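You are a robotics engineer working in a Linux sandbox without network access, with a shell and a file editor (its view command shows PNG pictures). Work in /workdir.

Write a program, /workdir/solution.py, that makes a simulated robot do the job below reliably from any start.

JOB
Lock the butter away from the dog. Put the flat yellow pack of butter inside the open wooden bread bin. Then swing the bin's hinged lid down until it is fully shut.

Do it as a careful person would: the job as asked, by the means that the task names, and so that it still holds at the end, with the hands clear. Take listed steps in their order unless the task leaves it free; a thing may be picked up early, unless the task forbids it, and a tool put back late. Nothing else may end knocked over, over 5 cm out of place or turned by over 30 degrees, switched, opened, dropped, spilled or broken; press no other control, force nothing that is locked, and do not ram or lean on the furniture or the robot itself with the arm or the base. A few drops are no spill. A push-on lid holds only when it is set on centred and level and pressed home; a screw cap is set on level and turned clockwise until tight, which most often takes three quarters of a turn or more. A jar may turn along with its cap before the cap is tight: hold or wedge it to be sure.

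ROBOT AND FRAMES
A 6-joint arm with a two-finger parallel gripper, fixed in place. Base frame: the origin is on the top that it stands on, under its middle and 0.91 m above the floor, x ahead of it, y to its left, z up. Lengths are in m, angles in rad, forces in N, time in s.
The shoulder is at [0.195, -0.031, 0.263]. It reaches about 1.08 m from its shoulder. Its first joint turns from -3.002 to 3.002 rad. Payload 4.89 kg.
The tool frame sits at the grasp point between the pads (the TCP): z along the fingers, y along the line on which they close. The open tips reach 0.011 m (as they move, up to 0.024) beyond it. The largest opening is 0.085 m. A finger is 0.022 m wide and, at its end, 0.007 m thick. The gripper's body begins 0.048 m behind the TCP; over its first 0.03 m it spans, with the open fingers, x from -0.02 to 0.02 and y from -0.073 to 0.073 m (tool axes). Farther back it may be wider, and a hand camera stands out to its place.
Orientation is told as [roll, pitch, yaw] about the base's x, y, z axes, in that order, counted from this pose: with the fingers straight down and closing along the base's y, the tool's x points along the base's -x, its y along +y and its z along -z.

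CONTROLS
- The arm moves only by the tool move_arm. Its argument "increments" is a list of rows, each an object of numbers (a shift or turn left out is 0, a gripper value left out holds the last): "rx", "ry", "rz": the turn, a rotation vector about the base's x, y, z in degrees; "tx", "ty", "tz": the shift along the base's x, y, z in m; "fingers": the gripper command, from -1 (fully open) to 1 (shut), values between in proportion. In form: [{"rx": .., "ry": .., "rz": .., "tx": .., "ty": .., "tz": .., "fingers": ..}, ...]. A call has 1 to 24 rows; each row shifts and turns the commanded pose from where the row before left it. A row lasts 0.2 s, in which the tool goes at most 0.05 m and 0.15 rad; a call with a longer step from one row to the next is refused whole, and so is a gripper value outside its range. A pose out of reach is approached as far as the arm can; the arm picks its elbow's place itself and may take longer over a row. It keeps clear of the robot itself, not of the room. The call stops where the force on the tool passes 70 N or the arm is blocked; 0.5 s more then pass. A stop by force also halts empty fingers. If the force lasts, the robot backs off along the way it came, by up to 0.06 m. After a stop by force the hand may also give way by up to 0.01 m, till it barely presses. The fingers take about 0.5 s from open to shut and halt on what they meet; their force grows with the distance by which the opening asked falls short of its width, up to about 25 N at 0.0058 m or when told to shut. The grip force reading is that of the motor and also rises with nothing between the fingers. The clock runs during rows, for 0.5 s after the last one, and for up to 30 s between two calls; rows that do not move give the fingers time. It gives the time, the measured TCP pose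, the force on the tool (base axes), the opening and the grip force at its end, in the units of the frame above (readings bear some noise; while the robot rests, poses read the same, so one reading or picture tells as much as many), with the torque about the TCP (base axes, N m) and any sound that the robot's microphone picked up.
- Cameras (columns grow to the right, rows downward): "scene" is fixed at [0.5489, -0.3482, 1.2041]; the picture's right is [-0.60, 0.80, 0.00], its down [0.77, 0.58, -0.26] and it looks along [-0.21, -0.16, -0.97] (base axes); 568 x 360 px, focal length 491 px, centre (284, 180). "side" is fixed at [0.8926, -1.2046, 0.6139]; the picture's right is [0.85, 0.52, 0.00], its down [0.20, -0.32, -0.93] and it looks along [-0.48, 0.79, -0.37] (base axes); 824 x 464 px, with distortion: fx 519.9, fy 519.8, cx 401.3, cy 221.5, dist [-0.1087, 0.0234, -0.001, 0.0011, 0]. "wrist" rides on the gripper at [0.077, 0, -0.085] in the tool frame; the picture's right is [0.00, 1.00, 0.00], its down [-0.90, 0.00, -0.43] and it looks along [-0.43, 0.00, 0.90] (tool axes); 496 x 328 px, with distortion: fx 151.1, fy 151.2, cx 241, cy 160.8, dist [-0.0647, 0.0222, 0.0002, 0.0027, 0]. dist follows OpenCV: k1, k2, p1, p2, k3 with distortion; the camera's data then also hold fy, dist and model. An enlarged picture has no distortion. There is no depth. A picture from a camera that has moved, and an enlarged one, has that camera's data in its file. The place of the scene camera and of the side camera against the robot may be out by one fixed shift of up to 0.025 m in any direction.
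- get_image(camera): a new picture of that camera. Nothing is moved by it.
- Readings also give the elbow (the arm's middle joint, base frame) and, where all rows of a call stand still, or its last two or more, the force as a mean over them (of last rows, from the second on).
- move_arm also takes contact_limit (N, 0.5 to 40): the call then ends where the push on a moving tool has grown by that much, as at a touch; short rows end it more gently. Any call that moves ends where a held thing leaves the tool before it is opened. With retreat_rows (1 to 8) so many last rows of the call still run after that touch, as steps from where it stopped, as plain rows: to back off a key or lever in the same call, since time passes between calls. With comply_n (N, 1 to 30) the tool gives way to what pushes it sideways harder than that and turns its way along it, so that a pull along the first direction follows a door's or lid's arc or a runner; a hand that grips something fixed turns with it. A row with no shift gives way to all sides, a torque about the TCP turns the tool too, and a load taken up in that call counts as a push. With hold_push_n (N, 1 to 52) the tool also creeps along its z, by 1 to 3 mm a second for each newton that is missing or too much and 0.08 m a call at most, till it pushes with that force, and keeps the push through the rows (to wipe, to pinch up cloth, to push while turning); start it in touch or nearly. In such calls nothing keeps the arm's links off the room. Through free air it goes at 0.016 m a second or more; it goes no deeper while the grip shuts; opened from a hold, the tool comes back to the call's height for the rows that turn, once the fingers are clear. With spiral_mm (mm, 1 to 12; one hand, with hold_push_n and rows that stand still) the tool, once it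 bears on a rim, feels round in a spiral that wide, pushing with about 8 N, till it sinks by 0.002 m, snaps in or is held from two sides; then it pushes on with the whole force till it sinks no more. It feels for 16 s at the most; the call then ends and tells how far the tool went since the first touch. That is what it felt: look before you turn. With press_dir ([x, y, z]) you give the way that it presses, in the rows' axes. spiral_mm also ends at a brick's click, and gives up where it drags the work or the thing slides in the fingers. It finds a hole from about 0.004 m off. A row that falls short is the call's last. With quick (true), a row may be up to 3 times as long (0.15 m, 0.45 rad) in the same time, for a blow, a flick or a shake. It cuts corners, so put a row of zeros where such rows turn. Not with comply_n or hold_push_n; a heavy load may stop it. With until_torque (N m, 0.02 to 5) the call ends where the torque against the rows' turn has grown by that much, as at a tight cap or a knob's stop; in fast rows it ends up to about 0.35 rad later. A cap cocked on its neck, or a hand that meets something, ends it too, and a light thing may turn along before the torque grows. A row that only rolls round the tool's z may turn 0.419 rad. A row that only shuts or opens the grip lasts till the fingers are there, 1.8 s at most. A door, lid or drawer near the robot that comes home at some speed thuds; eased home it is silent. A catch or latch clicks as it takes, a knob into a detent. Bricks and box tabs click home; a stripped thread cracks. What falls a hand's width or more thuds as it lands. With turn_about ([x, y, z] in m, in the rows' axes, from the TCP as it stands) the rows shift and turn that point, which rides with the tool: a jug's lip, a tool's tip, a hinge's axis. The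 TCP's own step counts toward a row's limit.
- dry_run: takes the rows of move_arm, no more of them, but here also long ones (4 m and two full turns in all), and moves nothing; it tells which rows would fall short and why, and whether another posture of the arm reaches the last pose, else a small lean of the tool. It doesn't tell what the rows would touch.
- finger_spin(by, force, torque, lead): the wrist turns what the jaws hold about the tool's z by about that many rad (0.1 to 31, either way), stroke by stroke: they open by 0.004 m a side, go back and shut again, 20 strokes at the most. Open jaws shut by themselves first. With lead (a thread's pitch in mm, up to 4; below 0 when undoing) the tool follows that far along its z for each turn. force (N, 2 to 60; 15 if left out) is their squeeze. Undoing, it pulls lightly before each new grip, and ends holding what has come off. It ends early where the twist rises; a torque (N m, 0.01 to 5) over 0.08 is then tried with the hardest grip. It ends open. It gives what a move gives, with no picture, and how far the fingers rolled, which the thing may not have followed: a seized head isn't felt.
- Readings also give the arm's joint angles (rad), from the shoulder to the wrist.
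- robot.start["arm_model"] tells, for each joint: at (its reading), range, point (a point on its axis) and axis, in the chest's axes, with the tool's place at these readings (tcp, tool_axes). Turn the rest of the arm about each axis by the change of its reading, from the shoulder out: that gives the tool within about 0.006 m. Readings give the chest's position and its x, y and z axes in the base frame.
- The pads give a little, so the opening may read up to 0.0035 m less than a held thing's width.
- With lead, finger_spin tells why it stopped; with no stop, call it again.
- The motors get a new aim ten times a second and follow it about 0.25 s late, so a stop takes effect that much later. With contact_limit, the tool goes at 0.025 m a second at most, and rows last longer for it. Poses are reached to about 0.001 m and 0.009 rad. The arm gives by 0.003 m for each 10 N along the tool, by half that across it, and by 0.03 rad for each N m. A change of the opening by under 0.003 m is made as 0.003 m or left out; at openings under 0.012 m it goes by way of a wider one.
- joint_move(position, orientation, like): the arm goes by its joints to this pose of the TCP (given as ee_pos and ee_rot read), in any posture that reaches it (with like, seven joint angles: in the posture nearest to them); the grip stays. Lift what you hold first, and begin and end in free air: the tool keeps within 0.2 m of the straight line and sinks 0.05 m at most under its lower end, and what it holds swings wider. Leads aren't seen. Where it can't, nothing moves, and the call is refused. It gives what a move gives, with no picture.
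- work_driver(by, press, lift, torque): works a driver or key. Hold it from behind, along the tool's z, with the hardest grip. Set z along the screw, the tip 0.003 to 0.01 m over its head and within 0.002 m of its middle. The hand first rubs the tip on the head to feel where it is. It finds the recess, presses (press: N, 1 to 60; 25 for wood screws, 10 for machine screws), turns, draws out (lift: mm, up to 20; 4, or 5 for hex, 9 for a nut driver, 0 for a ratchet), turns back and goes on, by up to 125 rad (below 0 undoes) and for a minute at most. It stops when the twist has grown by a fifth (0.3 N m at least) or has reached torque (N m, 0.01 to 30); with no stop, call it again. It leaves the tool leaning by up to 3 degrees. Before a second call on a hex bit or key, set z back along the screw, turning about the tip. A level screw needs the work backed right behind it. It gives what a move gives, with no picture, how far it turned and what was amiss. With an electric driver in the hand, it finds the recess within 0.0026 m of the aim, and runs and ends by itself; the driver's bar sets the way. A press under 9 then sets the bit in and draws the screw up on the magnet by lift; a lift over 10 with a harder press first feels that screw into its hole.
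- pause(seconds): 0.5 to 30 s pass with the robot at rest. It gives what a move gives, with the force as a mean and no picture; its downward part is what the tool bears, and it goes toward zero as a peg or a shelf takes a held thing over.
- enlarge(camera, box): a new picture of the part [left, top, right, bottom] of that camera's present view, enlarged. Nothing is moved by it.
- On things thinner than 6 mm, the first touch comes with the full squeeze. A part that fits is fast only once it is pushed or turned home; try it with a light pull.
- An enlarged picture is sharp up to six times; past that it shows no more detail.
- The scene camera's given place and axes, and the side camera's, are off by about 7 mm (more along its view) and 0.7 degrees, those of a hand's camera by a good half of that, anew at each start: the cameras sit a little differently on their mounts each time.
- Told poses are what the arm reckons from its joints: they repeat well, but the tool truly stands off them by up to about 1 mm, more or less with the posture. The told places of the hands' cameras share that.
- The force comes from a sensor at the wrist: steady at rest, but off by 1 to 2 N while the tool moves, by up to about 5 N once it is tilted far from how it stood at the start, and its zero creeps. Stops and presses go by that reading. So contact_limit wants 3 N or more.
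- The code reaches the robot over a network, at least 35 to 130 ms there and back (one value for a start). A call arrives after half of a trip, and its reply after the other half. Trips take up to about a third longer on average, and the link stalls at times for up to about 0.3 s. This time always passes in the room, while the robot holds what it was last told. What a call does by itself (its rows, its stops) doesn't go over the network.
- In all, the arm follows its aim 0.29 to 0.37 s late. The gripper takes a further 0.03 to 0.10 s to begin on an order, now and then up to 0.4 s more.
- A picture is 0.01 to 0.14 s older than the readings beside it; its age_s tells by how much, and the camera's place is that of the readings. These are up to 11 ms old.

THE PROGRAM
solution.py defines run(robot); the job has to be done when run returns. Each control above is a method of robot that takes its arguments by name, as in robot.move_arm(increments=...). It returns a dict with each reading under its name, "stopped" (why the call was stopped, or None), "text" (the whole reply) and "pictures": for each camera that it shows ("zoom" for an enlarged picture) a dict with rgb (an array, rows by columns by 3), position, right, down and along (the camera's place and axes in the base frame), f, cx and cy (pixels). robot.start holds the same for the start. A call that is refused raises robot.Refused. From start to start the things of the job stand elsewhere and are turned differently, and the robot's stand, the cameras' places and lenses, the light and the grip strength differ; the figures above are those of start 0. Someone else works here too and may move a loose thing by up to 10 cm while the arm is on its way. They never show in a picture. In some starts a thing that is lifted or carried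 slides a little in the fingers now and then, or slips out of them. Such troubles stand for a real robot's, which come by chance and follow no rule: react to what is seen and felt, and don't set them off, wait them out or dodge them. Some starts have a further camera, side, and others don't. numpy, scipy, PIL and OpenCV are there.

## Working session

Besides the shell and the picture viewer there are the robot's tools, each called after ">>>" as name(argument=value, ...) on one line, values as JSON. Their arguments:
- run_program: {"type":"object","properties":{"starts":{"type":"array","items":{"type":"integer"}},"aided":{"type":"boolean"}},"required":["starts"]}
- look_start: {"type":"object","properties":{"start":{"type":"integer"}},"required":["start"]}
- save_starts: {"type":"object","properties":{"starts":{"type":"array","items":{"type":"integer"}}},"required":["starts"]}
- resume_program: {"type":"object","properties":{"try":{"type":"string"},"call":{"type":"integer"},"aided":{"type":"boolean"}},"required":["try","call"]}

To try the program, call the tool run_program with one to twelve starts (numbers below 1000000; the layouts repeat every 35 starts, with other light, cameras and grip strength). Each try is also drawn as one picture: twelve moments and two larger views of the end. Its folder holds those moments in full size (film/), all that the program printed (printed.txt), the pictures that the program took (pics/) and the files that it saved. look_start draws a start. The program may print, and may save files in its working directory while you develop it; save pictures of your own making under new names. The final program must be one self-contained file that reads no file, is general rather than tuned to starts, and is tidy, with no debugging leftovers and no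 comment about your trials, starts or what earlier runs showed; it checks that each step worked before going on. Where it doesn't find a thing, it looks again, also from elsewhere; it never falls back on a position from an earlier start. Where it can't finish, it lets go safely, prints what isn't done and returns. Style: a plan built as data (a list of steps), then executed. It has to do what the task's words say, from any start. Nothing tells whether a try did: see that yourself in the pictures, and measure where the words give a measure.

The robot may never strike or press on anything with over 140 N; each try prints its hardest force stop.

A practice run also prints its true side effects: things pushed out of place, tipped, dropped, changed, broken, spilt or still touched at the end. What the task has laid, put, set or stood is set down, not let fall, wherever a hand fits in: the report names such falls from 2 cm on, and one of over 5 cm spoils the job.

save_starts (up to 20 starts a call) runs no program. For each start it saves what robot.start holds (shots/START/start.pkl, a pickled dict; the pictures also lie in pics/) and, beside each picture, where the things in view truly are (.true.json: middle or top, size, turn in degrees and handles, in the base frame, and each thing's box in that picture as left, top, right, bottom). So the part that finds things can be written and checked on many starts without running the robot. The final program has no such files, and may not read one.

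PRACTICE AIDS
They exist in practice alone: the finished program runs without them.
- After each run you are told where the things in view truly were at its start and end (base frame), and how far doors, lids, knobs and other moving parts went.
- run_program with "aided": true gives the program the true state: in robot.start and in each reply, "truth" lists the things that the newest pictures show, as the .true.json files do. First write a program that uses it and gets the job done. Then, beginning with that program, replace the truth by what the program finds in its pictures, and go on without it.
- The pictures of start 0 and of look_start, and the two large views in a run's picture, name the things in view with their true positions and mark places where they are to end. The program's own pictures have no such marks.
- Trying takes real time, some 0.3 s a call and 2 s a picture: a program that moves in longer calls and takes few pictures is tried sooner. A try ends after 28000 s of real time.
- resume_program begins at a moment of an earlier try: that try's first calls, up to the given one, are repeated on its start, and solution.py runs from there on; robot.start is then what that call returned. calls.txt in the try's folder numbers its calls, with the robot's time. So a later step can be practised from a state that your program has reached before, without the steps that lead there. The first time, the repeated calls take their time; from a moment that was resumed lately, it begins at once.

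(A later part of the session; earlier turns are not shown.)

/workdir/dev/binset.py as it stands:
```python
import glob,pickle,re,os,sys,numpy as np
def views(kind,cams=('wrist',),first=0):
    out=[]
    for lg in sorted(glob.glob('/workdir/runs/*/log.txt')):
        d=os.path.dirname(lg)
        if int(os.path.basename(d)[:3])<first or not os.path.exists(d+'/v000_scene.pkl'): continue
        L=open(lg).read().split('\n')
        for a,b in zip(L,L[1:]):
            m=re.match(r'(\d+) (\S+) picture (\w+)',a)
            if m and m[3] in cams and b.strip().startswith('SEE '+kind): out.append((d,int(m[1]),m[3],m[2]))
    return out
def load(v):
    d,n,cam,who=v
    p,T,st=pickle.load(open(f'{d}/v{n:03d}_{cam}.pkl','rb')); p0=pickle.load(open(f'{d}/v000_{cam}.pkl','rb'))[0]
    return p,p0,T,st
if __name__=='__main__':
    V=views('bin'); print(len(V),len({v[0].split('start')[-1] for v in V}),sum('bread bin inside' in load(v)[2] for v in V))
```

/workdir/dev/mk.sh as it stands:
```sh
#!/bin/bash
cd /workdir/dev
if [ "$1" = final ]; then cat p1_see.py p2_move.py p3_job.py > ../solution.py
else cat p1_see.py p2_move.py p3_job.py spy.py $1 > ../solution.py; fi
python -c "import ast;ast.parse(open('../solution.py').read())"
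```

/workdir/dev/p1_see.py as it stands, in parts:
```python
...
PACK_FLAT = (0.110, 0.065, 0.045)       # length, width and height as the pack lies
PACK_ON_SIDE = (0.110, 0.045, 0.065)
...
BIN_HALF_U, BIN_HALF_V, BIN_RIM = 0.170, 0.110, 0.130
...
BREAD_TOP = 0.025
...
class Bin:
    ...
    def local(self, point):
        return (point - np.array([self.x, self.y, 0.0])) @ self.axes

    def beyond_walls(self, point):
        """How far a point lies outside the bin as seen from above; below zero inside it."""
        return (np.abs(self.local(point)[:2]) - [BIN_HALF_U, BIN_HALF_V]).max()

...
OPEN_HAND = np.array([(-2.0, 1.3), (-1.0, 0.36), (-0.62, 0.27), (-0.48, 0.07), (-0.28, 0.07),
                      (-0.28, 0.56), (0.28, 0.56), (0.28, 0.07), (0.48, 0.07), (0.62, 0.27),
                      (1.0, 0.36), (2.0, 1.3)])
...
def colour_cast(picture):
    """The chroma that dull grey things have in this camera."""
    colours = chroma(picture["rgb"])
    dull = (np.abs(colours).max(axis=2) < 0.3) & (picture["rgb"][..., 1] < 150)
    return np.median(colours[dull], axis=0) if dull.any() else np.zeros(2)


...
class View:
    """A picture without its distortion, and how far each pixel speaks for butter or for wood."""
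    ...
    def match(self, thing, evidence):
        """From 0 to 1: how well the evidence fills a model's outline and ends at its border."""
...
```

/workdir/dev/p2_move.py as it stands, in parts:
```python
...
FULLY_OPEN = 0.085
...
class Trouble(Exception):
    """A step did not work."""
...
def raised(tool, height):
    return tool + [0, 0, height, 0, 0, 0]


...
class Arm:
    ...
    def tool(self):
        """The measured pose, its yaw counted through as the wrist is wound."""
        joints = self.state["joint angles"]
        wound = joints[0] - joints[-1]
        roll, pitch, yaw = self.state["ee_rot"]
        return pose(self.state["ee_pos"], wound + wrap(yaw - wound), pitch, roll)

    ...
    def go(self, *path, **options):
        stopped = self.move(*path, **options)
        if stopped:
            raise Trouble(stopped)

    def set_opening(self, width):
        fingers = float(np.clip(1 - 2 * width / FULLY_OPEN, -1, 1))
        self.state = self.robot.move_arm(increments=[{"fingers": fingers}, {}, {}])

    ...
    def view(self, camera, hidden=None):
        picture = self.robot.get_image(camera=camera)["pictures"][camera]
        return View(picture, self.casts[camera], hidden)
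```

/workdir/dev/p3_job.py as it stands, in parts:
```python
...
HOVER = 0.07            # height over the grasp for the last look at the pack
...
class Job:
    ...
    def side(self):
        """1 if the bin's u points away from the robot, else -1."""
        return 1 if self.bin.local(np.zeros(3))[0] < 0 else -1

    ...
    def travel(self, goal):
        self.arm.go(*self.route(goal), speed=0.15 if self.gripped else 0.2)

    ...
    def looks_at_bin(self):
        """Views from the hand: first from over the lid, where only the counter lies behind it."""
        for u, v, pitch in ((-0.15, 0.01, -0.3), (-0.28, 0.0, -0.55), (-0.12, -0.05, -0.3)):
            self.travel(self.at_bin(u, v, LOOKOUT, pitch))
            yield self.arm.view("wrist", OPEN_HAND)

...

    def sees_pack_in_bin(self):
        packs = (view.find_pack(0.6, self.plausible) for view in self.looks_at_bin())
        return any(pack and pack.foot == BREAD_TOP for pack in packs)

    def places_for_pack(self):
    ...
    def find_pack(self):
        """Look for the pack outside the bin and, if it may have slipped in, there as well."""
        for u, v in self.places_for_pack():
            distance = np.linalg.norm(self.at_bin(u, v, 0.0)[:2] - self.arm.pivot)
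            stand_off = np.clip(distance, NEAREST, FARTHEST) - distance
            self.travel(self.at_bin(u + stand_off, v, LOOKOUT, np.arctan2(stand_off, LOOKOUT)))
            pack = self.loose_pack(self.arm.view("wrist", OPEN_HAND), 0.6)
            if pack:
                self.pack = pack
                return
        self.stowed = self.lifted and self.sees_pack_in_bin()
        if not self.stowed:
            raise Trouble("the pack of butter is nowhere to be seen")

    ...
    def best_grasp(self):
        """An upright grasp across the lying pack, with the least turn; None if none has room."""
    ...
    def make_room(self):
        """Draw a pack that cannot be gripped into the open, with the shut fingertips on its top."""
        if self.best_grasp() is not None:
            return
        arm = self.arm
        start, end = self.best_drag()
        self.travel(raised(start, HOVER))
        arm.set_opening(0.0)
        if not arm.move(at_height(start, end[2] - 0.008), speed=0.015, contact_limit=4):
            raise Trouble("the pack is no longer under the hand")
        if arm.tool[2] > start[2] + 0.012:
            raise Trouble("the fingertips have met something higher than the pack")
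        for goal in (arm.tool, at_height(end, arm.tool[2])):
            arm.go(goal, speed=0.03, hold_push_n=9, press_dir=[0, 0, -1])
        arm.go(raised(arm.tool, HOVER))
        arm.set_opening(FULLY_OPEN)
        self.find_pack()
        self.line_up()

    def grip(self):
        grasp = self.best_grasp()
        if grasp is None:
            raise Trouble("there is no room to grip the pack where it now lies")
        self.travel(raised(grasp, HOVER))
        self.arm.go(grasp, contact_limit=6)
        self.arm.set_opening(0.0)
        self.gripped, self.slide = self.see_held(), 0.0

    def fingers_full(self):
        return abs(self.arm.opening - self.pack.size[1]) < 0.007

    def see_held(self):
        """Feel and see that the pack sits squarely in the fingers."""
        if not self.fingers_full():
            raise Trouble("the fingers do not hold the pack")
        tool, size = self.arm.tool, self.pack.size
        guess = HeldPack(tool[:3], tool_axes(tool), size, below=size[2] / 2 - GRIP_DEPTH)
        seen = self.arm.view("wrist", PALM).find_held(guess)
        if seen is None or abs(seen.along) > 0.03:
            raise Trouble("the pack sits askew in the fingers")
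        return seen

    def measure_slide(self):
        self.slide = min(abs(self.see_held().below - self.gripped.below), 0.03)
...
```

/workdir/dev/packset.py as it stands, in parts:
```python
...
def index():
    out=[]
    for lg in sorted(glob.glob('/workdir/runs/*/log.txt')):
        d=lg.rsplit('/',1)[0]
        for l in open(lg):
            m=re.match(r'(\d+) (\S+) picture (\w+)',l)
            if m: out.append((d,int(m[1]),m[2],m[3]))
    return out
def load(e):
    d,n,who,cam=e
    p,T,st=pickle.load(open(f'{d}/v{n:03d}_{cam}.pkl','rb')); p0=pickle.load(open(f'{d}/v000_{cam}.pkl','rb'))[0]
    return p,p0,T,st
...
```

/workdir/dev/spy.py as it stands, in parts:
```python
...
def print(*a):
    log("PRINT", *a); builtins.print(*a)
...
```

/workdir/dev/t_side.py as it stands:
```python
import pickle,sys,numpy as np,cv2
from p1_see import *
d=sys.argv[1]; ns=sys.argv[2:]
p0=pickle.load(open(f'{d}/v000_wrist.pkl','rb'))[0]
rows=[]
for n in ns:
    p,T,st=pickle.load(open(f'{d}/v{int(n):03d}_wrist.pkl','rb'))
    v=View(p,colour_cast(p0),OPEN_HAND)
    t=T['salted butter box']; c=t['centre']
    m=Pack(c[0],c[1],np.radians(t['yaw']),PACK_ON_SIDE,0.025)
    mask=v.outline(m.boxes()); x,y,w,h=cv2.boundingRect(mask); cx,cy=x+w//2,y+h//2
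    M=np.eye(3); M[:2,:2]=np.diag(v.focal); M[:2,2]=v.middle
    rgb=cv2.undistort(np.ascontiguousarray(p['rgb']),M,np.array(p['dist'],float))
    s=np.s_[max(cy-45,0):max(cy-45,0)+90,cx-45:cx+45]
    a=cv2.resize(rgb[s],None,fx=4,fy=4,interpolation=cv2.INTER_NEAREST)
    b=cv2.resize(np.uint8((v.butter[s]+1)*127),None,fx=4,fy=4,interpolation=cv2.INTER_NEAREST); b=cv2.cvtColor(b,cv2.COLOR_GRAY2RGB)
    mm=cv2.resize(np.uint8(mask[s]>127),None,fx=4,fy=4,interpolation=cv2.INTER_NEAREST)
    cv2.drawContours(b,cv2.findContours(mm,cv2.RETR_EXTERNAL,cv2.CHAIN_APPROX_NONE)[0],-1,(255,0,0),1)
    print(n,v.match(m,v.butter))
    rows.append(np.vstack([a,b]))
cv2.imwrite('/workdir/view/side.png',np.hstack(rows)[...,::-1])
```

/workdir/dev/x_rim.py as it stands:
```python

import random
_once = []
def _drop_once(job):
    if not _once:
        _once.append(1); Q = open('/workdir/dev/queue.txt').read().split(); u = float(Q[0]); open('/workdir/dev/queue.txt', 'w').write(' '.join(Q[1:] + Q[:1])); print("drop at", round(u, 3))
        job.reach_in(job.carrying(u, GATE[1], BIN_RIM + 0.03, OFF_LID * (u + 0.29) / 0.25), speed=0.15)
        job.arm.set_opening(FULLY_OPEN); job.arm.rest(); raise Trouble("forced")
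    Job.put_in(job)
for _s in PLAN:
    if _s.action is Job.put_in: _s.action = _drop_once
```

```bash
cd /workdir/dev; python3 - <<'E'
s=open('p3_job.py').read()
old='''    def sees_pack_in_bin(self):
        packs = (view.find_pack(0.6, self.plausible) for view in self.looks_at_bin())
'''
new='''    def sees_pack_in_bin(self):
        """A low match will do here, as half of the pack's side is a white label."""
        packs = (view.find_pack(0.33, self.plausible) for view in self.looks_at_bin())
'''
assert old in s
open('p3_job.py','w').write(s.replace(old,new))
E
cat > t_side2.py <<'E'
import pickle,sys,numpy as np
from p1_see import *
d=sys.argv[1]; p0=pickle.load(open(f'{d}/v000_wrist.pkl','rb'))[0]
for n in sys.argv[2:]:
    p,T,st=pickle.load(open(f'{d}/v{int(n):03d}_wrist.pkl','rb')); b=T['bread bin inside']; c=b.get('top',b.get('centre')); B=Bin(c[0],c[1],np.radians(b['yaw']))
    def pl(k):
        by=B.beyond_walls(k.centre); return {0.0:by>0,BREAD_TOP:by<0,BIN_RIM:abs(by)<0.04}[k.foot] and B.local(k.centre)[1]<0.2
    v=View(p,colour_cast(p0),OPEN_HAND); m=v.find_pack(0,pl); print(n,m,m and v.match(m,v.butter))
E
python3 t_side2.py ../runs/037_start90 72 74 76 93 95 97
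time python3 evalpack.py p1_see.py 15 1 1.5; cat evalbin.py
```

```text
72 Pack(x=np.float64(0.9646894325240909), y=np.float64(0.05385545495539673), yaw=np.float64(0.06650139263644184), size=(0.11, 0.045, 0.065), foot=0.025) 0.4737609329446064
74 Pack(x=np.float64(0.9844007217950913), y=np.float64(0.05054473535281307), yaw=np.float64(0.07422178808797994), size=(0.11, 0.045, 0.065), foot=0.025) 0.45510204081632655
76 Pack(x=np.float64(0.9598642957811145), y=np.float64(0.055546081277251864), yaw=np.float64(0.19321081445583518), size=(0.11, 0.045, 0.065), foot=0.025) 0.4921875
93 Pack(x=np.float64(0.9616408831868727), y=np.float64(0.05116526848656771), yaw=np.float64(0.08018450821350295), size=(0.11, 0.045, 0.065), foot=0.025) 0.5116279069767442
95 Pack(x=np.float64(0.9880738115280021), y=np.float64(0.05442085222761836), yaw=np.float64(0.05979373088775371), size=(0.11, 0.045, 0.065), foot=0.025) 0.48148148148148145
97 Pack(x=np.float64(0.9590746210629965), y=np.float64(0.05518819457699756), yaw=np.float64(0.20110260110351139), size=(0.11, 0.045, 0.065), foot=0.025) 0.4793814432989691
find_pack 1.0 127 ok 120 wrong 6 not flat 4 sd [3.4 3.9 0.8] p95 [5.9 6.6 1.5] match [0.83, 0.85, 0.93]
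find_pack 1.5 127 ok 117 wrong 7 not flat 4 sd [ 3.5  4.3 11.4] p95 [6.1 6.6 1.7] match [0.67, 0.84, 0.93]
line_up 1.0 181 ok 180 wrong 1 not flat 0 sd [4.  2.6 0.8] p95 [7.8 5.2 1.8] match [0.84, 0.88, 0.95]
line_up 1.5 181 ok 176 wrong 1 not flat 0 sd [4.1 2.5 0.8] p95 [8.8 4.8 1.6] match [0.84, 0.87, 0.95]
scene 1.0 79 ok 79 wrong 0 not flat 2 sd [15.1 10.3 10.3] p95 [26.1 23.6  2.9] match [0.71, 0.84, 0.91]
scene 1.5 79 ok 72 wrong 3 not flat 2 sd [15.5 10.9  4.2] p95 [26.3 24.4  2.3] match [0.68, 0.83, 0.92]
stowed 1.0 56 ok 55 wrong 1 not flat 0 sd [11.7  3.   2.2] p95 [17.   5.7  3.5] match [0.8, 0.81, 0.83]
stowed 1.5 56 ok 55 wrong 1 not flat 0 sd [10.   3.8  4.9] p95 [15.7  6.7 13.2] match [0.75, 0.77, 0.83]
import sys,time,numpy as np,cv2
from multiprocessing import Pool
from p1_see import *
from binset import *
import common,os
G=float(os.environ.get('G',1))
def err(m,T,view):
    t=T['bread bin inside']; c=t.get('top',t.get('centre')); lid=np.radians(T['bread bin lid']['now']); tb=Bin(c[0],c[1],np.radians(t['yaw']),lid)
    if m is None: return [999,999,99,99,0]
    e=tb.local(np.array([m.x,m.y,0]))*1e3
    return [e[0],e[1],np.degrees(wrap(m.yaw-tb.yaw)),np.degrees(m.lid-lid),view.match(m,view.wood)]
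def one(v):
    cv2.setNumThreads(1)
    p,p0,T,st=load(v); p=dict(p); p['rgb']=np.uint8(np.clip(p['rgb']*G,0,255)); view=View(p,colour_cast(p0)-float(sys.argv[2]),OPEN_HAND)
    t=T['bread bin inside']; c=t.get('top',t.get('centre'))
    rng=np.random.default_rng(v[1]+len(v[0])); g=Bin(c[0]+rng.uniform(-.025,.025),c[1]+rng.uniform(-.025,.025),np.radians(t['yaw'])+rng.uniform(-.04,.04))
    return (v[0][-11:],v[1]),('open' if T['bread bin lid']['now']>30 else 'shut')+('B' if g.local(np.array(st['ee_pos']))[1]-g.local(np.array(c))[1]>-0.025 else 'A'),err(view.find_bin(g,0),T,view)
def shot(a):
    cv2.setNumThreads(1)
    s,T=common.load(a[0])
    if a[1] not in s['pictures'] or 'bread bin lid' not in T or 'bread bin inside' not in T: return None
    p=dict(s['pictures'][a[1]]); p['rgb']=np.uint8(np.clip(p['rgb']*G,0,255)); view=View(p,colour_cast(p)); return a,a[1],err(view.find_bin(None,0),T,view)
if __name__=='__main__':
    if sys.argv[1] in('scene','side'): R=[r for r in Pool(2).map(shot,[(i,sys.argv[1]) for i in common.ids()]) if r]; lim=[45,45,5,15]
    else: R=Pool(2).map(one,[v for v in views('bin') if int(v[0].split('/')[-1][:3])>=int(sys.argv[1])]); lim=[11,10,2,6]
    np.set_printoptions(precision=1,suppress=True,linewidth=200)
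    for k in sorted({r[1] for r in R}):
        A=np.array([r[2] for r in R if r[1]==k and (np.abs(r[2][:4])<lim).all()])
        if len(A): print(k,len(A),'mean',A[:,:4].mean(0),'sd',A[:,:4].std(0),'max',np.abs(A[:,:4]).max(0),'match',np.percentile(A[:,4],[0,5,50]).round(2).tolist())
    for r in R:
        if (np.abs(r[2][:4])>=lim).any() and r[1]!='openA': print('  ',r[0],r[1],np.array(r[2][:4]),round(r[2][4],2))
real	0m47.186s
user	1m27.587s
sys	0m4.832s
```

```bash
cd /workdir/dev; python3 - <<'E'
import pickle,numpy as np
R=pickle.load(open('evalpack.pkl','rb'))
for k,e,g,er in R:
    if g==1.0 and (max(abs(er[0]),abs(er[1]))>=(45 if k=='scene' else 25) or er[4]!=0.045): print(k,e[0][-14:],e[1],np.round(er,2).tolist())
E
G=1 python3 evalbin.py 22 0; G=1.4 python3 evalbin.py 22 0; python3 evalbin.py scene; python3 evalheld.py p1_see.py 15 1 1.7
```

```text
find_pack ns/015_start34 6 [-2.16, -0.91, -0.52, 0.95, 0.06]
find_pack ns/016_start20 34 [999, 999, 99, 0, 0]
find_pack ns/016_start34 6 [-1.96, -1.01, 0.24, 0.95, 0.06]
find_pack ns/016_start34 20 [-1.22, -0.26, 0.13, 0.95, 0.06]
scene uns/020_start5 6 [4.9, 5.68, 86.86, 0.71, 0.11]
scene uns/020_start5 11 [3.25, -2.32, 16.09, 0.71, 0.11]
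find_pack s/029_start139 6 [-4.63, -1.45, -1.29, 0.95, 0.06]
stowed ns/034_start44 68 [-26.19, 0.28, 1.09, 0.83, 0.04]
find_pack ns/036_start55 36 [500.13, -0.54, 2.19, 0.93, 0.04]
find_pack ns/036_start55 38 [500.13, -0.54, 0.06, 0.93, 0.04]
find_pack ns/036_start55 40 [500.13, 3.09, -0.81, 0.92, 0.04]
find_pack ns/036_start55 42 [500.13, 1.67, 0.37, 0.95, 0.04]
find_pack ns/036_start55 44 [500.13, 4.5, -1.26, 0.94, 0.04]
find_pack ns/037_start40 35 [500.13, 5.27, -1.54, 0.92, 0.04]
line_up ns/037_start40 38 [500.13, 3.83, -0.73, 0.96, 0.04]
openB 128 mean [ 3.5  2.3  0.4 -0.9] sd [3.3 3.  0.4 0.7] max [11.   7.2  1.6  3. ] match [0.79, 0.88, 0.95]
shutA 4 mean [-0.3 -2.7  0.3  0. ] sd [0.4 0.3 0.1 0. ] max [0.8 3.2 0.4 0. ] match [0.96, 0.96, 0.96]
shutB 48 mean [ 3.9 -2.2  0.1 -0.2] sd [3.2 2.9 0.3 1.1] max [10.5  7.8  0.7  5.7] match [0.93, 0.93, 0.97]
   ('024_start93', 3) openB [ 1.5 11.   0.6 -1.6] 0.96
   ('024_start93', 34) openB [ 3.2 10.6  0.5 -1.4] 0.95
   ('028_start69', 3) openB [11.1  4.1  0.2 -1.5] 0.94
   ('034_start44', 3) openB [15.9  1.3 -0.4  0.5] 0.95
   ('034_start44', 36) openB [15.8  2.  -0.5 -0.7] 0.93
   ('034_start44', 70) openB [15.6  2.3 -0.3 -0.7] 0.93
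   ('034_start44', 78) shutB [15.7 -2.   0.3  0. ] 0.97
openB 129 mean [ 3.2  2.   0.3 -0.8] sd [3.4 3.  0.4 0.6] max [10.3  6.8  1.6  2.6] match [0.78, 0.9, 0.94]
shutA 4 mean [-0.6 -2.1  0.5  0. ] sd [0.3 0.3 0.1 0. ] max [1.  2.6 0.8 0. ] match [0.94, 0.94, 0.96]
shutB 46 mean [ 3.6 -1.7  0.1 -0.2] sd [3.2 2.9 0.3 0.9] max [10.5  8.4  0.8  4.3] match [0.78, 0.9, 0.96]
   ('022_start25', 42) shutB [999 999  99  99] 0
   ('024_start93', 3) openB [ 1.2 10.8  0.6 -1.6] 0.96
   ('024_start93', 34) openB [ 2.5 10.5  0.5 -1.2] 0.96
   ('29_start148', 69) shutB [ 4.8 -3.4  0.3 74.6] 0.82
   ('034_start44', 3) openB [15.7  1.2 -0.5  0.5] 0.94
   ('034_start44', 36) openB [14.   2.8 -0.2 -1.5] 0.92
   ('034_start44', 70) openB [15.   2.5 -0.2 -1.3] 0.92
   ('034_start44', 78) shutB [15.1 -2.5  0.3  0. ] 0.86
scene 120 mean [ 1.   0.6 -0.2  0.1] sd [11.8 13.5  0.6  0.7] max [31.3 33.3  3.4  1.9] match [0.71, 0.87, 0.97]
1.0 323 found 323 mean [-0.9 -0.8 -0.5] sd [2.7 2.3 4.2] max [12.7  6.5 11.1]
1.7 323 found 323 mean [-0.  -0.9 -1. ] sd [6.2 2.4 4.2] max [35.9  6.7 11. ]
```

```bash
cd /workdir/dev; echo "-0.2 -0.195 -0.205 -0.185 -0.165 -0.2" > queue.txt; ./mk.sh x_rim.py; echo ok
```

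```text
ok
```

>>> run_program(starts=[90,90,75,62,104,58], aided=true)

```text
start 90: the program ran to its end; ended at 162 s after 148 calls; force stops 0; side effects: none; picture: runs/038_start90/film.png
truly, at the start (base frame, m): salted butter box middle [0.388, -0.028, 0.023], turned -173.0 degrees; bread bin inside top [0.95, 0.04, 0.012], turned 0.0 degrees; bread bin lid middle [0.95, 0.125, 0.253], turned to 80.0 degrees (shut 0.0, open 88.0)
truly, at the end (base frame, m): salted butter box middle [0.745, -0.086, 0.033], turned 104.0 degrees; bread bin inside top [0.95, 0.04, 0.012], turned 0.0 degrees; bread bin lid middle [0.95, 0.125, 0.253], turned to 80.0 degrees (shut 0.0, open 88.0); slice of bread middle [0.875, 0.039, 0.019]; bread bin middle [0.95, 0.04, 0.065], turned 0.0 degrees; slice of bread middle [1.01, 0.039, 0.019]; bin liner roll middle [0.629, 0.226, 0.028], turned -32.0 degrees; spray trigger middle [0.73, 0.29, 0.213], turned to -0.0 degrees (shut 0.0, open 22.0); kitchen spray bottle middle [0.763, 0.29, 0.134], turned 0.0 degrees
truly, parts that move: bread bin lid turns from 0 (shut) to 88 (open) degrees: 80 at the start, 80 to 80 on the way, 80 at the end; spray trigger turns from 0 (shut) to 22 (open) degrees: -0 at the start, -0 to -0 on the way, -0 at the end; extractor wall switch turns from -9 (shut) to 9 (open) degrees: -9 at the start, -9 to -9 on the way, -9 at the end; soap plunger slides from 0 (shut) to 14 (open) mm: -0 at the start, -0 to -0 on the way, -0 at the end
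drop at -0.2
Could not lay the pack into the bin: forced.
Could not make room to grip the pack: the fingertips have met something higher than the pack.
Could not make room to grip the pack: the fingertips have met something higher than the pack.
Could not make room to grip the pack: the fingertips have met something higher than the pack.
Could not make room to grip the pack: the fingertips have met something higher than the pack.
Could not make room to grip the pack: the fingertips have met something higher than the pack.
Could not make room to grip the pack: the fingertips have met something higher than the pack.
Not done: the butter is not in the bread bin, and the lid is not shut.

start 75: the program ran to its end; ended at 183 s after 154 calls; force stops 0; side effects: none; picture: runs/038_start75/film.png
truly, at the start (base frame, m): salted butter box middle [0.223, -0.511, 0.023], turned -177.0 degrees; bread bin inside top [0.629, -0.643, 0.012], turned -45.0 degrees; bread bin lid middle [0.689, -0.584, 0.253], turned to 80.0 degrees (shut 0.0, open 88.0)
truly, at the end (base frame, m): salted butter box middle [0.39, -0.593, 0.033], turned 53.0 degrees; bread bin inside top [0.629, -0.643, 0.012], turned -45.0 degrees; bread bin lid middle [0.689, -0.584, 0.253], turned to 80.0 degrees (shut 0.0, open 88.0); slice of bread middle [0.576, -0.591, 0.019]; bread bin middle [0.629, -0.643, 0.065], turned -45.0 degrees; slice of bread middle [0.671, -0.687, 0.019]; bin liner roll middle [0.534, -0.285, 0.028], turned -77.0 degrees; kitchen spray bottle middle [0.674, -0.334, 0.134], turned -45.0 degrees
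truly, parts that move: bread bin lid turns from 0 (shut) to 88 (open) degrees: 80 at the start, 80 to 80 on the way, 80 at the end; spray trigger turns from 0 (shut) to 22 (open) degrees: -0 at the start, -0 to -0 on the way, -0 at the end; left cupboard right door turns from 0 (shut) to 100 (open) degrees: 0 at the start, 0 to 0 on the way, 0 at the end; soap plunger slides from 0 (shut) to 14 (open) mm: -0 at the start, -0 to -0 on the way, -0 at the end
drop at -0.195
Could not lay the pack into the bin: forced.
Could not make room to grip the pack: the fingertips have met something higher than the pack.
Could not make room to grip the pack: the fingertips have met something higher than the pack.
Could not make room to grip the pack: the fingertips have met something higher than the pack.
Could not make room to grip the pack: the fingertips have met something higher than the pack.
Could not make room to grip the pack: the fingertips have met something higher than the pack.
Could not make room to grip the pack: the fingertips have met something higher than the pack.
Not done: the butter is not in the bread bin, and the lid is not shut.

start 62: the program ran to its end; ended at 152 s after 107 calls; force stops 0; side effects: none; picture: runs/038_start62/film.png
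truly, at the start (base frame, m): salted butter box middle [0.377, -0.258, 0.023], turned 117.0 degrees; bread bin inside top [0.665, -0.608, 0.012], turned -45.0 degrees; bread bin lid middle [0.725, -0.548, 0.253], turned to 80.0 degrees (shut 0.0, open 88.0)
truly, at the end (base frame, m): salted butter box middle [0.658, -0.598, 0.047], turned -45.0 degrees; bread bin lid middle [0.664, -0.609, 0.138], turned to -0.0 degrees (shut 0.0, open 88.0); spray trigger middle [0.686, -0.275, 0.213], turned to -0.0 degrees (shut 0.0, open 22.0); lavender stalk middle [0.768, -0.197, 0.314], turned -46.0 degrees; succulent tray middle [0.833, -0.288, 0.239], turned -45.0 degrees; red ribbon bow middle [0.714, -0.184, 0.235], turned -45.0 degrees; kitchen spray bottle middle [0.709, -0.299, 0.134], turned -45.0 degrees; bread bin middle [0.665, -0.608, 0.065], turned -45.0 degrees; slice of bread middle [0.611, -0.556, 0.019]; white brush pot middle [0.785, -0.176, 0.263], turned -45.0 degrees; plant food dropper bottle middle [0.912, -0.318, 0.265], turned -45.0 degrees; short lavender stalk middle [0.788, -0.159, 0.297], turned -45.0 degrees; black paint brush middle [0.802, -0.166, 0.301], turned -48.0 degrees; white ginger jar middle [0.877, -0.2, 0.293], turned -45.0 degrees
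truly, parts that move: bread bin lid turns from 0 (shut) to 88 (open) degrees: 80 at the start, -0 to 80 on the way, -0 at the end; spray trigger turns from 0 (shut) to 22 (open) degrees: -0 at the start, -0 to -0 on the way, -0 at the end; extractor wall switch turns from -9 (shut) to 9 (open) degrees: -9 at the start, -9 to -9 on the way, -9 at the end; soap plunger slides from 0 (shut) to 14 (open) mm: -0 at the start, -0 to -0 on the way, -0 at the end; window top drawer slides from 0 (shut) to 420 (open) mm: 0 at the start, 0 to 0 on the way, 0 at the end
Could not lift the pack: stopped in row 4: the held thing left the tool.
Could not carry the pack to the bin: stopped in row 9: the held thing left the tool.
drop at -0.205
Could not lay the pack into the bin: forced.
Done: the butter is in the bread bin and the lid is shut.

start 104: the program ran to its end; ended at 251 s after 191 calls; force stops 0; side effects: none; picture: runs/038_start104/film.png
truly, at the start (base frame, m): salted butter box middle [0.281, 0.153, 0.023], turned -53.0 degrees; bread bin inside top [0.644, 0.629, 0.012], turned 45.0 degrees; bread bin lid middle [0.584, 0.689, 0.253], turned to 80.0 degrees (shut 0.0, open 88.0); extractor wall switch middle [-0.077, 0.39, 0.174], turned to -9.0 degrees (shut -9.0, open 9.0); back door socket right switch middle [-0.202, 0.266, 0.199], turned to -9.0 degrees (shut -9.0, open 9.0); back door socket left switch middle [-0.215, 0.253, 0.199], turned to -9.0 degrees (shut -9.0, open 9.0); red ribbon bow middle [0.22, 0.678, 0.235], turned 45.0 degrees; lavender stalk middle [0.233, 0.732, 0.314], turned 44.0 degrees; short lavender stalk middle [0.195, 0.753, 0.297], turned 45.0 degrees; garden notebook middle [0.03, 0.349, 0.004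], turned 53.0 degrees; black paint brush middle [0.202, 0.766, 0.301], turned 42.0 degrees
truly, at the end (base frame, m): salted butter box middle [0.631, 0.623, 0.047], turned -134.0 degrees; bread bin inside top [0.644, 0.629, 0.012], turned 45.0 degrees; bread bin lid middle [0.645, 0.628, 0.138], turned to -0.0 degrees (shut 0.0, open 88.0); spray trigger middle [0.311, 0.65, 0.213], turned to -0.0 degrees (shut 0.0, open 22.0); lavender stalk middle [0.233, 0.732, 0.314], turned 44.0 degrees; succulent tray middle [0.324, 0.798, 0.239], turned 45.0 degrees; red ribbon bow middle [0.22, 0.678, 0.235], turned 45.0 degrees; kitchen spray bottle middle [0.335, 0.674, 0.134], turned 45.0 degrees; bread bin middle [0.644, 0.629, 0.065], turned 45.0 degrees; slice of bread middle [0.591, 0.576, 0.019]; white brush pot middle [0.212, 0.749, 0.263], turned 45.0 degrees; plant food dropper bottle middle [0.354, 0.877, 0.265], turned 45.0 degrees; short lavender stalk middle [0.195, 0.753, 0.297], turned 45.0 degrees; black paint brush middle [0.202, 0.766, 0.301], turned 42.0 degrees; white ginger jar middle [0.236, 0.841, 0.293], turned 45.0 degrees
truly, parts that move: bread bin lid turns from 0 (shut) to 88 (open) degrees: 80 at the start, -0 to 80 on the way, -0 at the end; extractor wall switch turns from -9 (shut) to 9 (open) degrees: -9 at the start, -9 to -9 on the way, -9 at the end; back door socket right switch turns from -9 (shut) to 9 (open) degrees: -9 at the start, -9 to -9 on the way, -9 at the end; back door socket left switch turns from -9 (shut) to 9 (open) degrees: -9 at the start, -9 to -9 on the way, -9 at the end; spray trigger turns from 0 (shut) to 22 (open) degrees: -0 at the start, -0 to -0 on the way, -0 at the end; soap plunger slides from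 0 (shut) to 14 (open) mm: -0 at the start, -0 to -0 on the way, -0 at the end
Could not carry the pack to the bin: stopped in row 10: the held thing left the tool.
Could not lift the pack: stopped in row 4: the held thing left the tool.
Could not lift the pack: the pack has slid too far out of the fingers.
Could not free the hand: stopped in row 1: the held thing left the tool.
Could not carry the pack to the bin: stopped in row 7: the held thing left the tool.
Could not lift the pack: stopped in row 4: the held thing left the tool.
drop at -0.165
Could not lay the pack into the bin: forced.
Done: the butter is in the bread bin and the lid is shut.

start 58: the program ran to its end; ended at 231 s after 179 calls; force stops 0; side effects: none; picture: runs/038_start58/film.png
truly, at the start (base frame, m): salted butter box middle [0.207, -0.421, 0.023], turned 168.0 degrees; bread bin inside top [0.63, -0.643, 0.012], turned -45.0 degrees; bread bin lid middle [0.689, -0.583, 0.253], turned to 80.0 degrees (shut 0.0, open 88.0); extractor wall switch middle [0.39, 0.078, 0.174], turned to -9.0 degrees (shut -9.0, open 9.0)
truly, at the end (base frame, m): bread bin lid middle [0.628, -0.644, 0.138], turned to -0.0 degrees (shut 0.0, open 88.0); spray trigger middle [0.65, -0.311, 0.213], turned to -0.0 degrees (shut 0.0, open 22.0); lavender stalk middle [0.732, -0.233, 0.314], turned -46.0 degrees; succulent tray middle [0.798, -0.324, 0.239], turned -45.0 degrees; red ribbon bow middle [0.678, -0.22, 0.235], turned -45.0 degrees; kitchen spray bottle middle [0.674, -0.334, 0.134], turned -45.0 degrees; bread bin middle [0.63, -0.643, 0.065], turned -45.0 degrees; slice of bread middle [0.576, -0.591, 0.019]; white brush pot middle [0.75, -0.212, 0.263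], turned -45.0 degrees; plant food dropper bottle middle [0.877, -0.353, 0.265], turned -45.0 degrees; short lavender stalk middle [0.753, -0.194, 0.297], turned -45.0 degrees; black paint brush middle [0.766, -0.201, 0.301], turned -48.0 degrees; white ginger jar middle [0.842, -0.236, 0.293], turned -45.0 degrees
truly, parts that move: bread bin lid turns from 0 (shut) to 88 (open) degrees: 80 at the start, -0 to 80 on the way, -0 at the end; extractor wall switch turns from -9 (shut) to 9 (open) degrees: -9 at the start, -9 to -9 on the way, -9 at the end; spray trigger turns from 0 (shut) to 22 (open) degrees: -0 at the start, -0 to -0 on the way, -0 at the end; soap plunger slides from 0 (shut) to 14 (open) mm: -0 at the start, -0 to -0 on the way, -0 at the end; left cupboard right door turns from 0 (shut) to 100 (open) degrees: 0 at the start, 0 to 0 on the way, 0 at the end; window top drawer slides from 0 (shut) to 420 (open) mm: 0 at the start, 0 to 0 on the way, 0 at the end
Could not carry the pack to the bin: stopped in row 6: the held thing left the tool.
Could not lift the pack: stopped in row 4: the held thing left the tool.
Could not lift the pack: stopped in row 4: the held thing left the tool.
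Could not lift the pack: stopped in row 4: the held thing left the tool.
Could not lift the pack: stopped in row 4: the held thing left the tool.
drop at -0.185
Could not lay the pack into the bin: forced.
Could not lift the pack: stopped in row 4: the held thing left the tool.
Done: the butter is in the bread bin and the lid is shut.
```

```bash
cd /workdir; for s in 90 75; do echo == $s; grep -n "SEE pack\|PRINT\|picture\|short" runs/038_start$s/log.txt | cut -d: -f2- | cut -c1-150 | sed -n '/drop at/,$p' | head -34; done
```

```text
== 90
PRINT drop at -0.2
PRINT Could not lay the pack into the bin: forced.
32 measure_bin picture wrist
33 places_for_pack picture scene
  SEE pack None
34 places_for_pack picture side
  SEE pack 0.6966 -0.0980 yaw 1.9 match 0.68 h 0.045 foot 0.0 ERR -48.7 -10.3 77.9
36 find_pack picture wrist
  SEE pack None
38 find_pack picture wrist
  SEE pack None
40 find_pack picture wrist
  SEE pack 0.7415 -0.0988 yaw 128.4 match 0.56 h 0.045 foot 0.0 ERR -7.8 10.7 24.4
43 line_up picture wrist
  SEE pack 0.7555 -0.0848 yaw 103.7 match 0.85 h 0.045 foot 0.0 ERR -1.4 -10.5 -0.3
46 line_up picture wrist
  SEE pack 0.7555 -0.0849 yaw 104.3 match 0.84 h 0.045 foot 0.0 ERR -1.5 -10.5 0.3
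PRINT Could not make room to grip the pack: the fingertips have met something higher than the pack.
55 measure_bin picture wrist
56 places_for_pack picture scene
  SEE pack None
57 places_for_pack picture side
  SEE pack 0.6970 -0.0976 yaw 1.5 match 0.68 h 0.045 foot 0.0 ERR -48.3 -10.3 77.5
59 find_pack picture wrist
  SEE pack 0.7391 -0.0899 yaw 112.4 match 0.69 h 0.065 foot 0.0 ERR -1.4 6.9 8.4
62 line_up picture wrist
  SEE pack 0.7553 -0.0852 yaw 103.9 match 0.83 h 0.045 foot 0.0 ERR -1.7 -10.2 -0.1
65 line_up picture wrist
  SEE pack 0.7554 -0.0852 yaw 103.8 match 0.81 h 0.045 foot 0.0 ERR -1.7 -10.3 -0.2
PRINT Could not make room to grip the pack: the fingertips have met something higher than the pack.
74 measure_bin picture wrist
75 places_for_pack picture scene
  SEE pack None
76 places_for_pack picture side
== 75
PRINT drop at -0.195
PRINT Could not lay the pack into the bin: forced.
30 measure_bin picture wrist
31 places_for_pack picture scene
  SEE pack None
32 places_for_pack picture side
  SEE pack None
34 find_pack picture wrist
  SEE pack None
36 find_pack picture wrist
  SEE pack 0.3775 -0.5923 yaw 62.6 match 0.68 h 0.065 foot 0.0 ERR -5.1 11.5 9.6
39 line_up picture wrist
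  SEE pack 0.3999 -0.6022 yaw 55.4 match 0.85 h 0.045 foot 0.0 ERR -1.9 -13.4 2.4
42 line_up picture wrist
  SEE pack 0.3999 -0.6028 yaw 54.5 match 0.84 h 0.045 foot 0.0 ERR -2.2 -13.7 1.5
PRINT Could not make room to grip the pack: the fingertips have met something higher than the pack.
51 measure_bin picture wrist
52 places_for_pack picture scene
  SEE pack None
53 places_for_pack picture side
  SEE pack None
55 find_pack picture wrist
  SEE pack None
57 find_pack picture wrist
  SEE pack 0.3774 -0.5931 yaw 64.9 match 0.66 h 0.065 foot 0.0 ERR -5.4 11.3 11.9
60 line_up picture wrist
  SEE pack 0.3999 -0.6027 yaw 54.6 match 0.84 h 0.045 foot 0.0 ERR -2.2 -13.7 1.6
63 line_up picture wrist
  SEE pack 0.3998 -0.6029 yaw 54.5 match 0.83 h 0.045 foot 0.0 ERR -2.4 -13.7 1.5
PRINT Could not make room to grip the pack: the fingertips have met something higher than the pack.
72 measure_bin picture wrist
73 places_for_pack picture scene
  SEE pack None
74 places_for_pack picture side
```

```bash
cd /workdir/dev; sed -i 's/PACK_ON_SIDE,0.025)/PACK_ON_SIDE,round(c[2]-0.0325,3))/; s/cy-45/cy-60/g; s/+90/+120/; s/cx-45:cx+45/max(cx-60,0):max(cx-60,0)+120/; s/fx=4,fy=4/fx=3,fy=3/g' t_side.py; python3 t_side.py ../runs/038_start90 36 40 43 59; cp ../view/side.png ../view/side1.png;  python3 t_side.py ../runs/038_start75 34 36 39 57; python3 -c "
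import cv2,numpy as np
cv2.imwrite('/workdir/view/side.png',np.vstack([cv2.imread('/workdir/view/side1.png'),cv2.imread('/workdir/view/side.png')]))"
```

```text
36 0.5701754385964912
40 0.5707257072570726
43 0.864380247616337
59 0.66625
34 0.5445665445665445
36 0.6315104166666666
39 0.8504704875962361
57 0.6183006535947713
```

View /workdir/view/side.png

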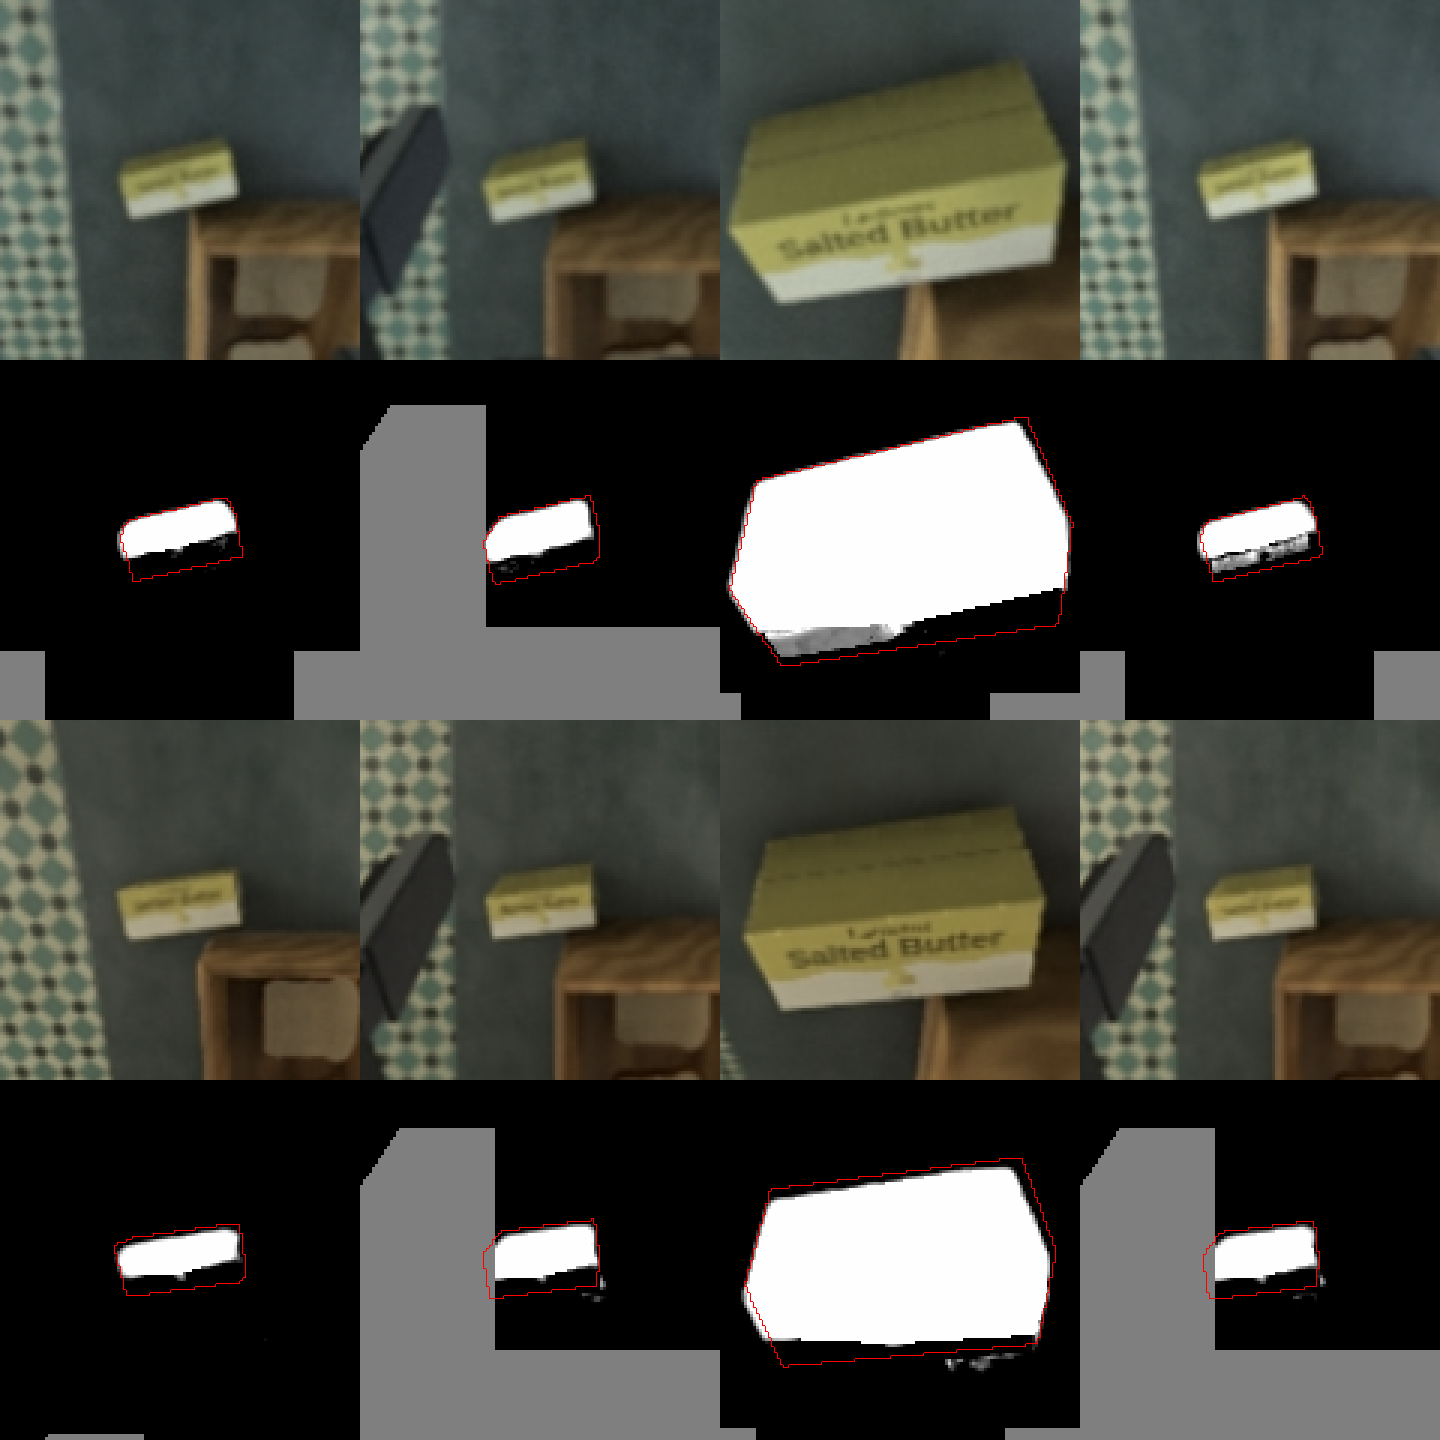

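```bash
cd /workdir/dev; python3 - <<'E'
s=open('p3_job.py').read()
old='''        if arm.tool[2] > start[2] + 0.012:
            raise Trouble("the fingertips have met something higher than the pack")
'''
new='''        if PACK_FLAT[2] + arm.tool[2] - end[2] > BIN_RIM - 0.008:
            raise Trouble("the fingertips have met the bin")
'''
assert old in s; s=s.replace(old,new)
old=s[s.index("    def grip(self):"):s.index("    def see_held(self):")]
new='''    def grip(self):
        """Grip the pack, and grip anew if its width shows that it lies otherwise than it seemed."""
        for _ in range(2):
            grasp = self.best_grasp()
            if grasp is None:
                raise Trouble("there is no room to grip the pack where it now lies")
            self.travel(raised(grasp, HOVER))
            self.arm.go(grasp, contact_limit=6)
            self.arm.set_opening(0.0)
            if self.felt_size() in (self.pack.size, None):
                break
            self.pack = replace(self.pack, size=self.felt_size())
            self.arm.set_opening(FULLY_OPEN)
        self.gripped, self.slide = self.see_held(), 0.0

    def felt_size(self):
        """The way of lying that the opening speaks for; None if it fits neither."""
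        return next((size for size in (PACK_FLAT, PACK_ON_SIDE)
                     if abs(self.arm.opening - size[1]) < 0.007), None)

    def fingers_full(self):
        return self.felt_size() == self.pack.size

'''
s=s.replace(old,new)
open('p3_job.py','w').write(s)
E
cat > evalfp.py <<'E'
import sys,pickle,numpy as np,cv2
from multiprocessing import Pool
import packset
from p1_see import *
def one(a):
    e,g=a; cv2.setNumThreads(1)
    p,p0,T,st=packset.load(e); t=T.get('salted butter box'); b=T.get('bread bin inside')
    if not t or not b or T['bread bin lid']['now']<60: return None
    c=b.get('top',b.get('centre')); B=Bin(c[0],c[1],np.radians(b['yaw']))
    p=dict(p); p['rgb']=np.uint8(np.clip(p['rgb']*g,0,255))
    v=View(p,colour_cast(p0),OPEN_HAND)
    def pl(k):
        by=B.beyond_walls(k.centre); return {0.0:by>0,BREAD_TOP:False,BIN_RIM:abs(by)<0.04}[k.foot] and B.local(k.centre)[1]<0.2 and np.hypot(*(k.centre-t['centre'])[:2])>0.13
    m=v.find_pack(0,pl)
    return (e,g,0 if m is None else v.match(m,v.butter), m and np.round(B.local(m.centre),2).tolist())
if __name__=='__main__':
    I=[e for e in packset.index() if int(e[0].split('/')[-1][:3])>=int(sys.argv[1]) and e[2] in('find_pack','sees_pack_in_bin','measure_bin')]
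    R=[r for r in Pool(2).map(one,[(e,float(g)) for g in sys.argv[2:] for e in I],8) if r]
    for g in map(float,sys.argv[2:]):
        A=sorted([r for r in R if r[1]==g],key=lambda r:-r[2]); print(g,len(A))
        for r in A[:10]: print('  ',r[0][0][-14:],r[0][1],r[0][2],'%.2f'%r[2],r[3])
E
time python3 evalfp.py 15 1 1.4
```

```text
1.0 552
   uns/022_start5 3 measure_bin 0.46 [0.14, -0.14, 0.02]
   uns/020_start5 3 measure_bin 0.38 [0.15, -0.12, 0.03]
   uns/022_start5 37 measure_bin 0.36 [0.15, -0.13, 0.03]
   uns/020_start5 13 measure_bin 0.27 [0.16, -0.12, 0.02]
   ns/037_start90 110 find_pack 0.21 [-0.19, 0.15, 0.15]
   uns/015_start2 6 find_pack 0.15 [-0.18, 0.1, 0.15]
   uns/015_start2 3 measure_bin 0.00 None
   uns/015_start2 17 find_pack 0.00 None
   uns/015_start2 47 measure_bin 0.00 None
   uns/015_start2 53 measure_bin 0.00 None
1.4 552
   ns/022_start32 61 measure_bin 0.83 [0.5, -0.01, 0.06]
   ns/022_start32 7 find_pack 0.70 [-0.03, -1.16, 0.06]
   uns/022_start5 3 measure_bin 0.68 [0.1, -0.12, 0.03]
   uns/015_start6 43 find_pack 0.67 [0.29, 0.19, 0.03]
   uns/022_start5 37 measure_bin 0.64 [0.11, -0.12, 0.03]
   ns/034_start52 49 sees_pack_in_bin 0.60 [0.08, 0.15, 0.02]
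   uns/015_start3 61 find_pack 0.59 [0.5, -0.06, 0.06]
   ns/036_start52 86 sees_pack_in_bin 0.59 [0.21, -0.64, 0.03]
   ns/036_start52 51 measure_bin 0.56 [0.09, 0.15, 0.02]
   uns/020_start5 8 measure_bin 0.54 [0.13, -0.12, 0.03]
real	0m34.127s
user	0m46.205s
sys	0m9.394s
```

```bash
cd /workdir/dev; sed -i 's/pack = self.loose_pack(self.arm.view("wrist", OPEN_HAND), 0.6)/pack = self.loose_pack(self.arm.view("wrist", OPEN_HAND), 0.5)/' p3_job.py; grep -n "loose_pack" p3_job.py; echo "-0.2 -0.195 -0.198 -0.192 -0.202 -0.17" > queue.txt; ./mk.sh x_rim.py; echo ok
```

```text
126:    def loose_pack(self, view, least_match):
139:            pack = self.loose_pack(self.arm.view(camera), 0.4)
150:            pack = self.loose_pack(self.arm.view("wrist", OPEN_HAND), 0.5)
188:            found = self.loose_pack(self.arm.view("wrist", OPEN_HAND), 0.5)
ok
```

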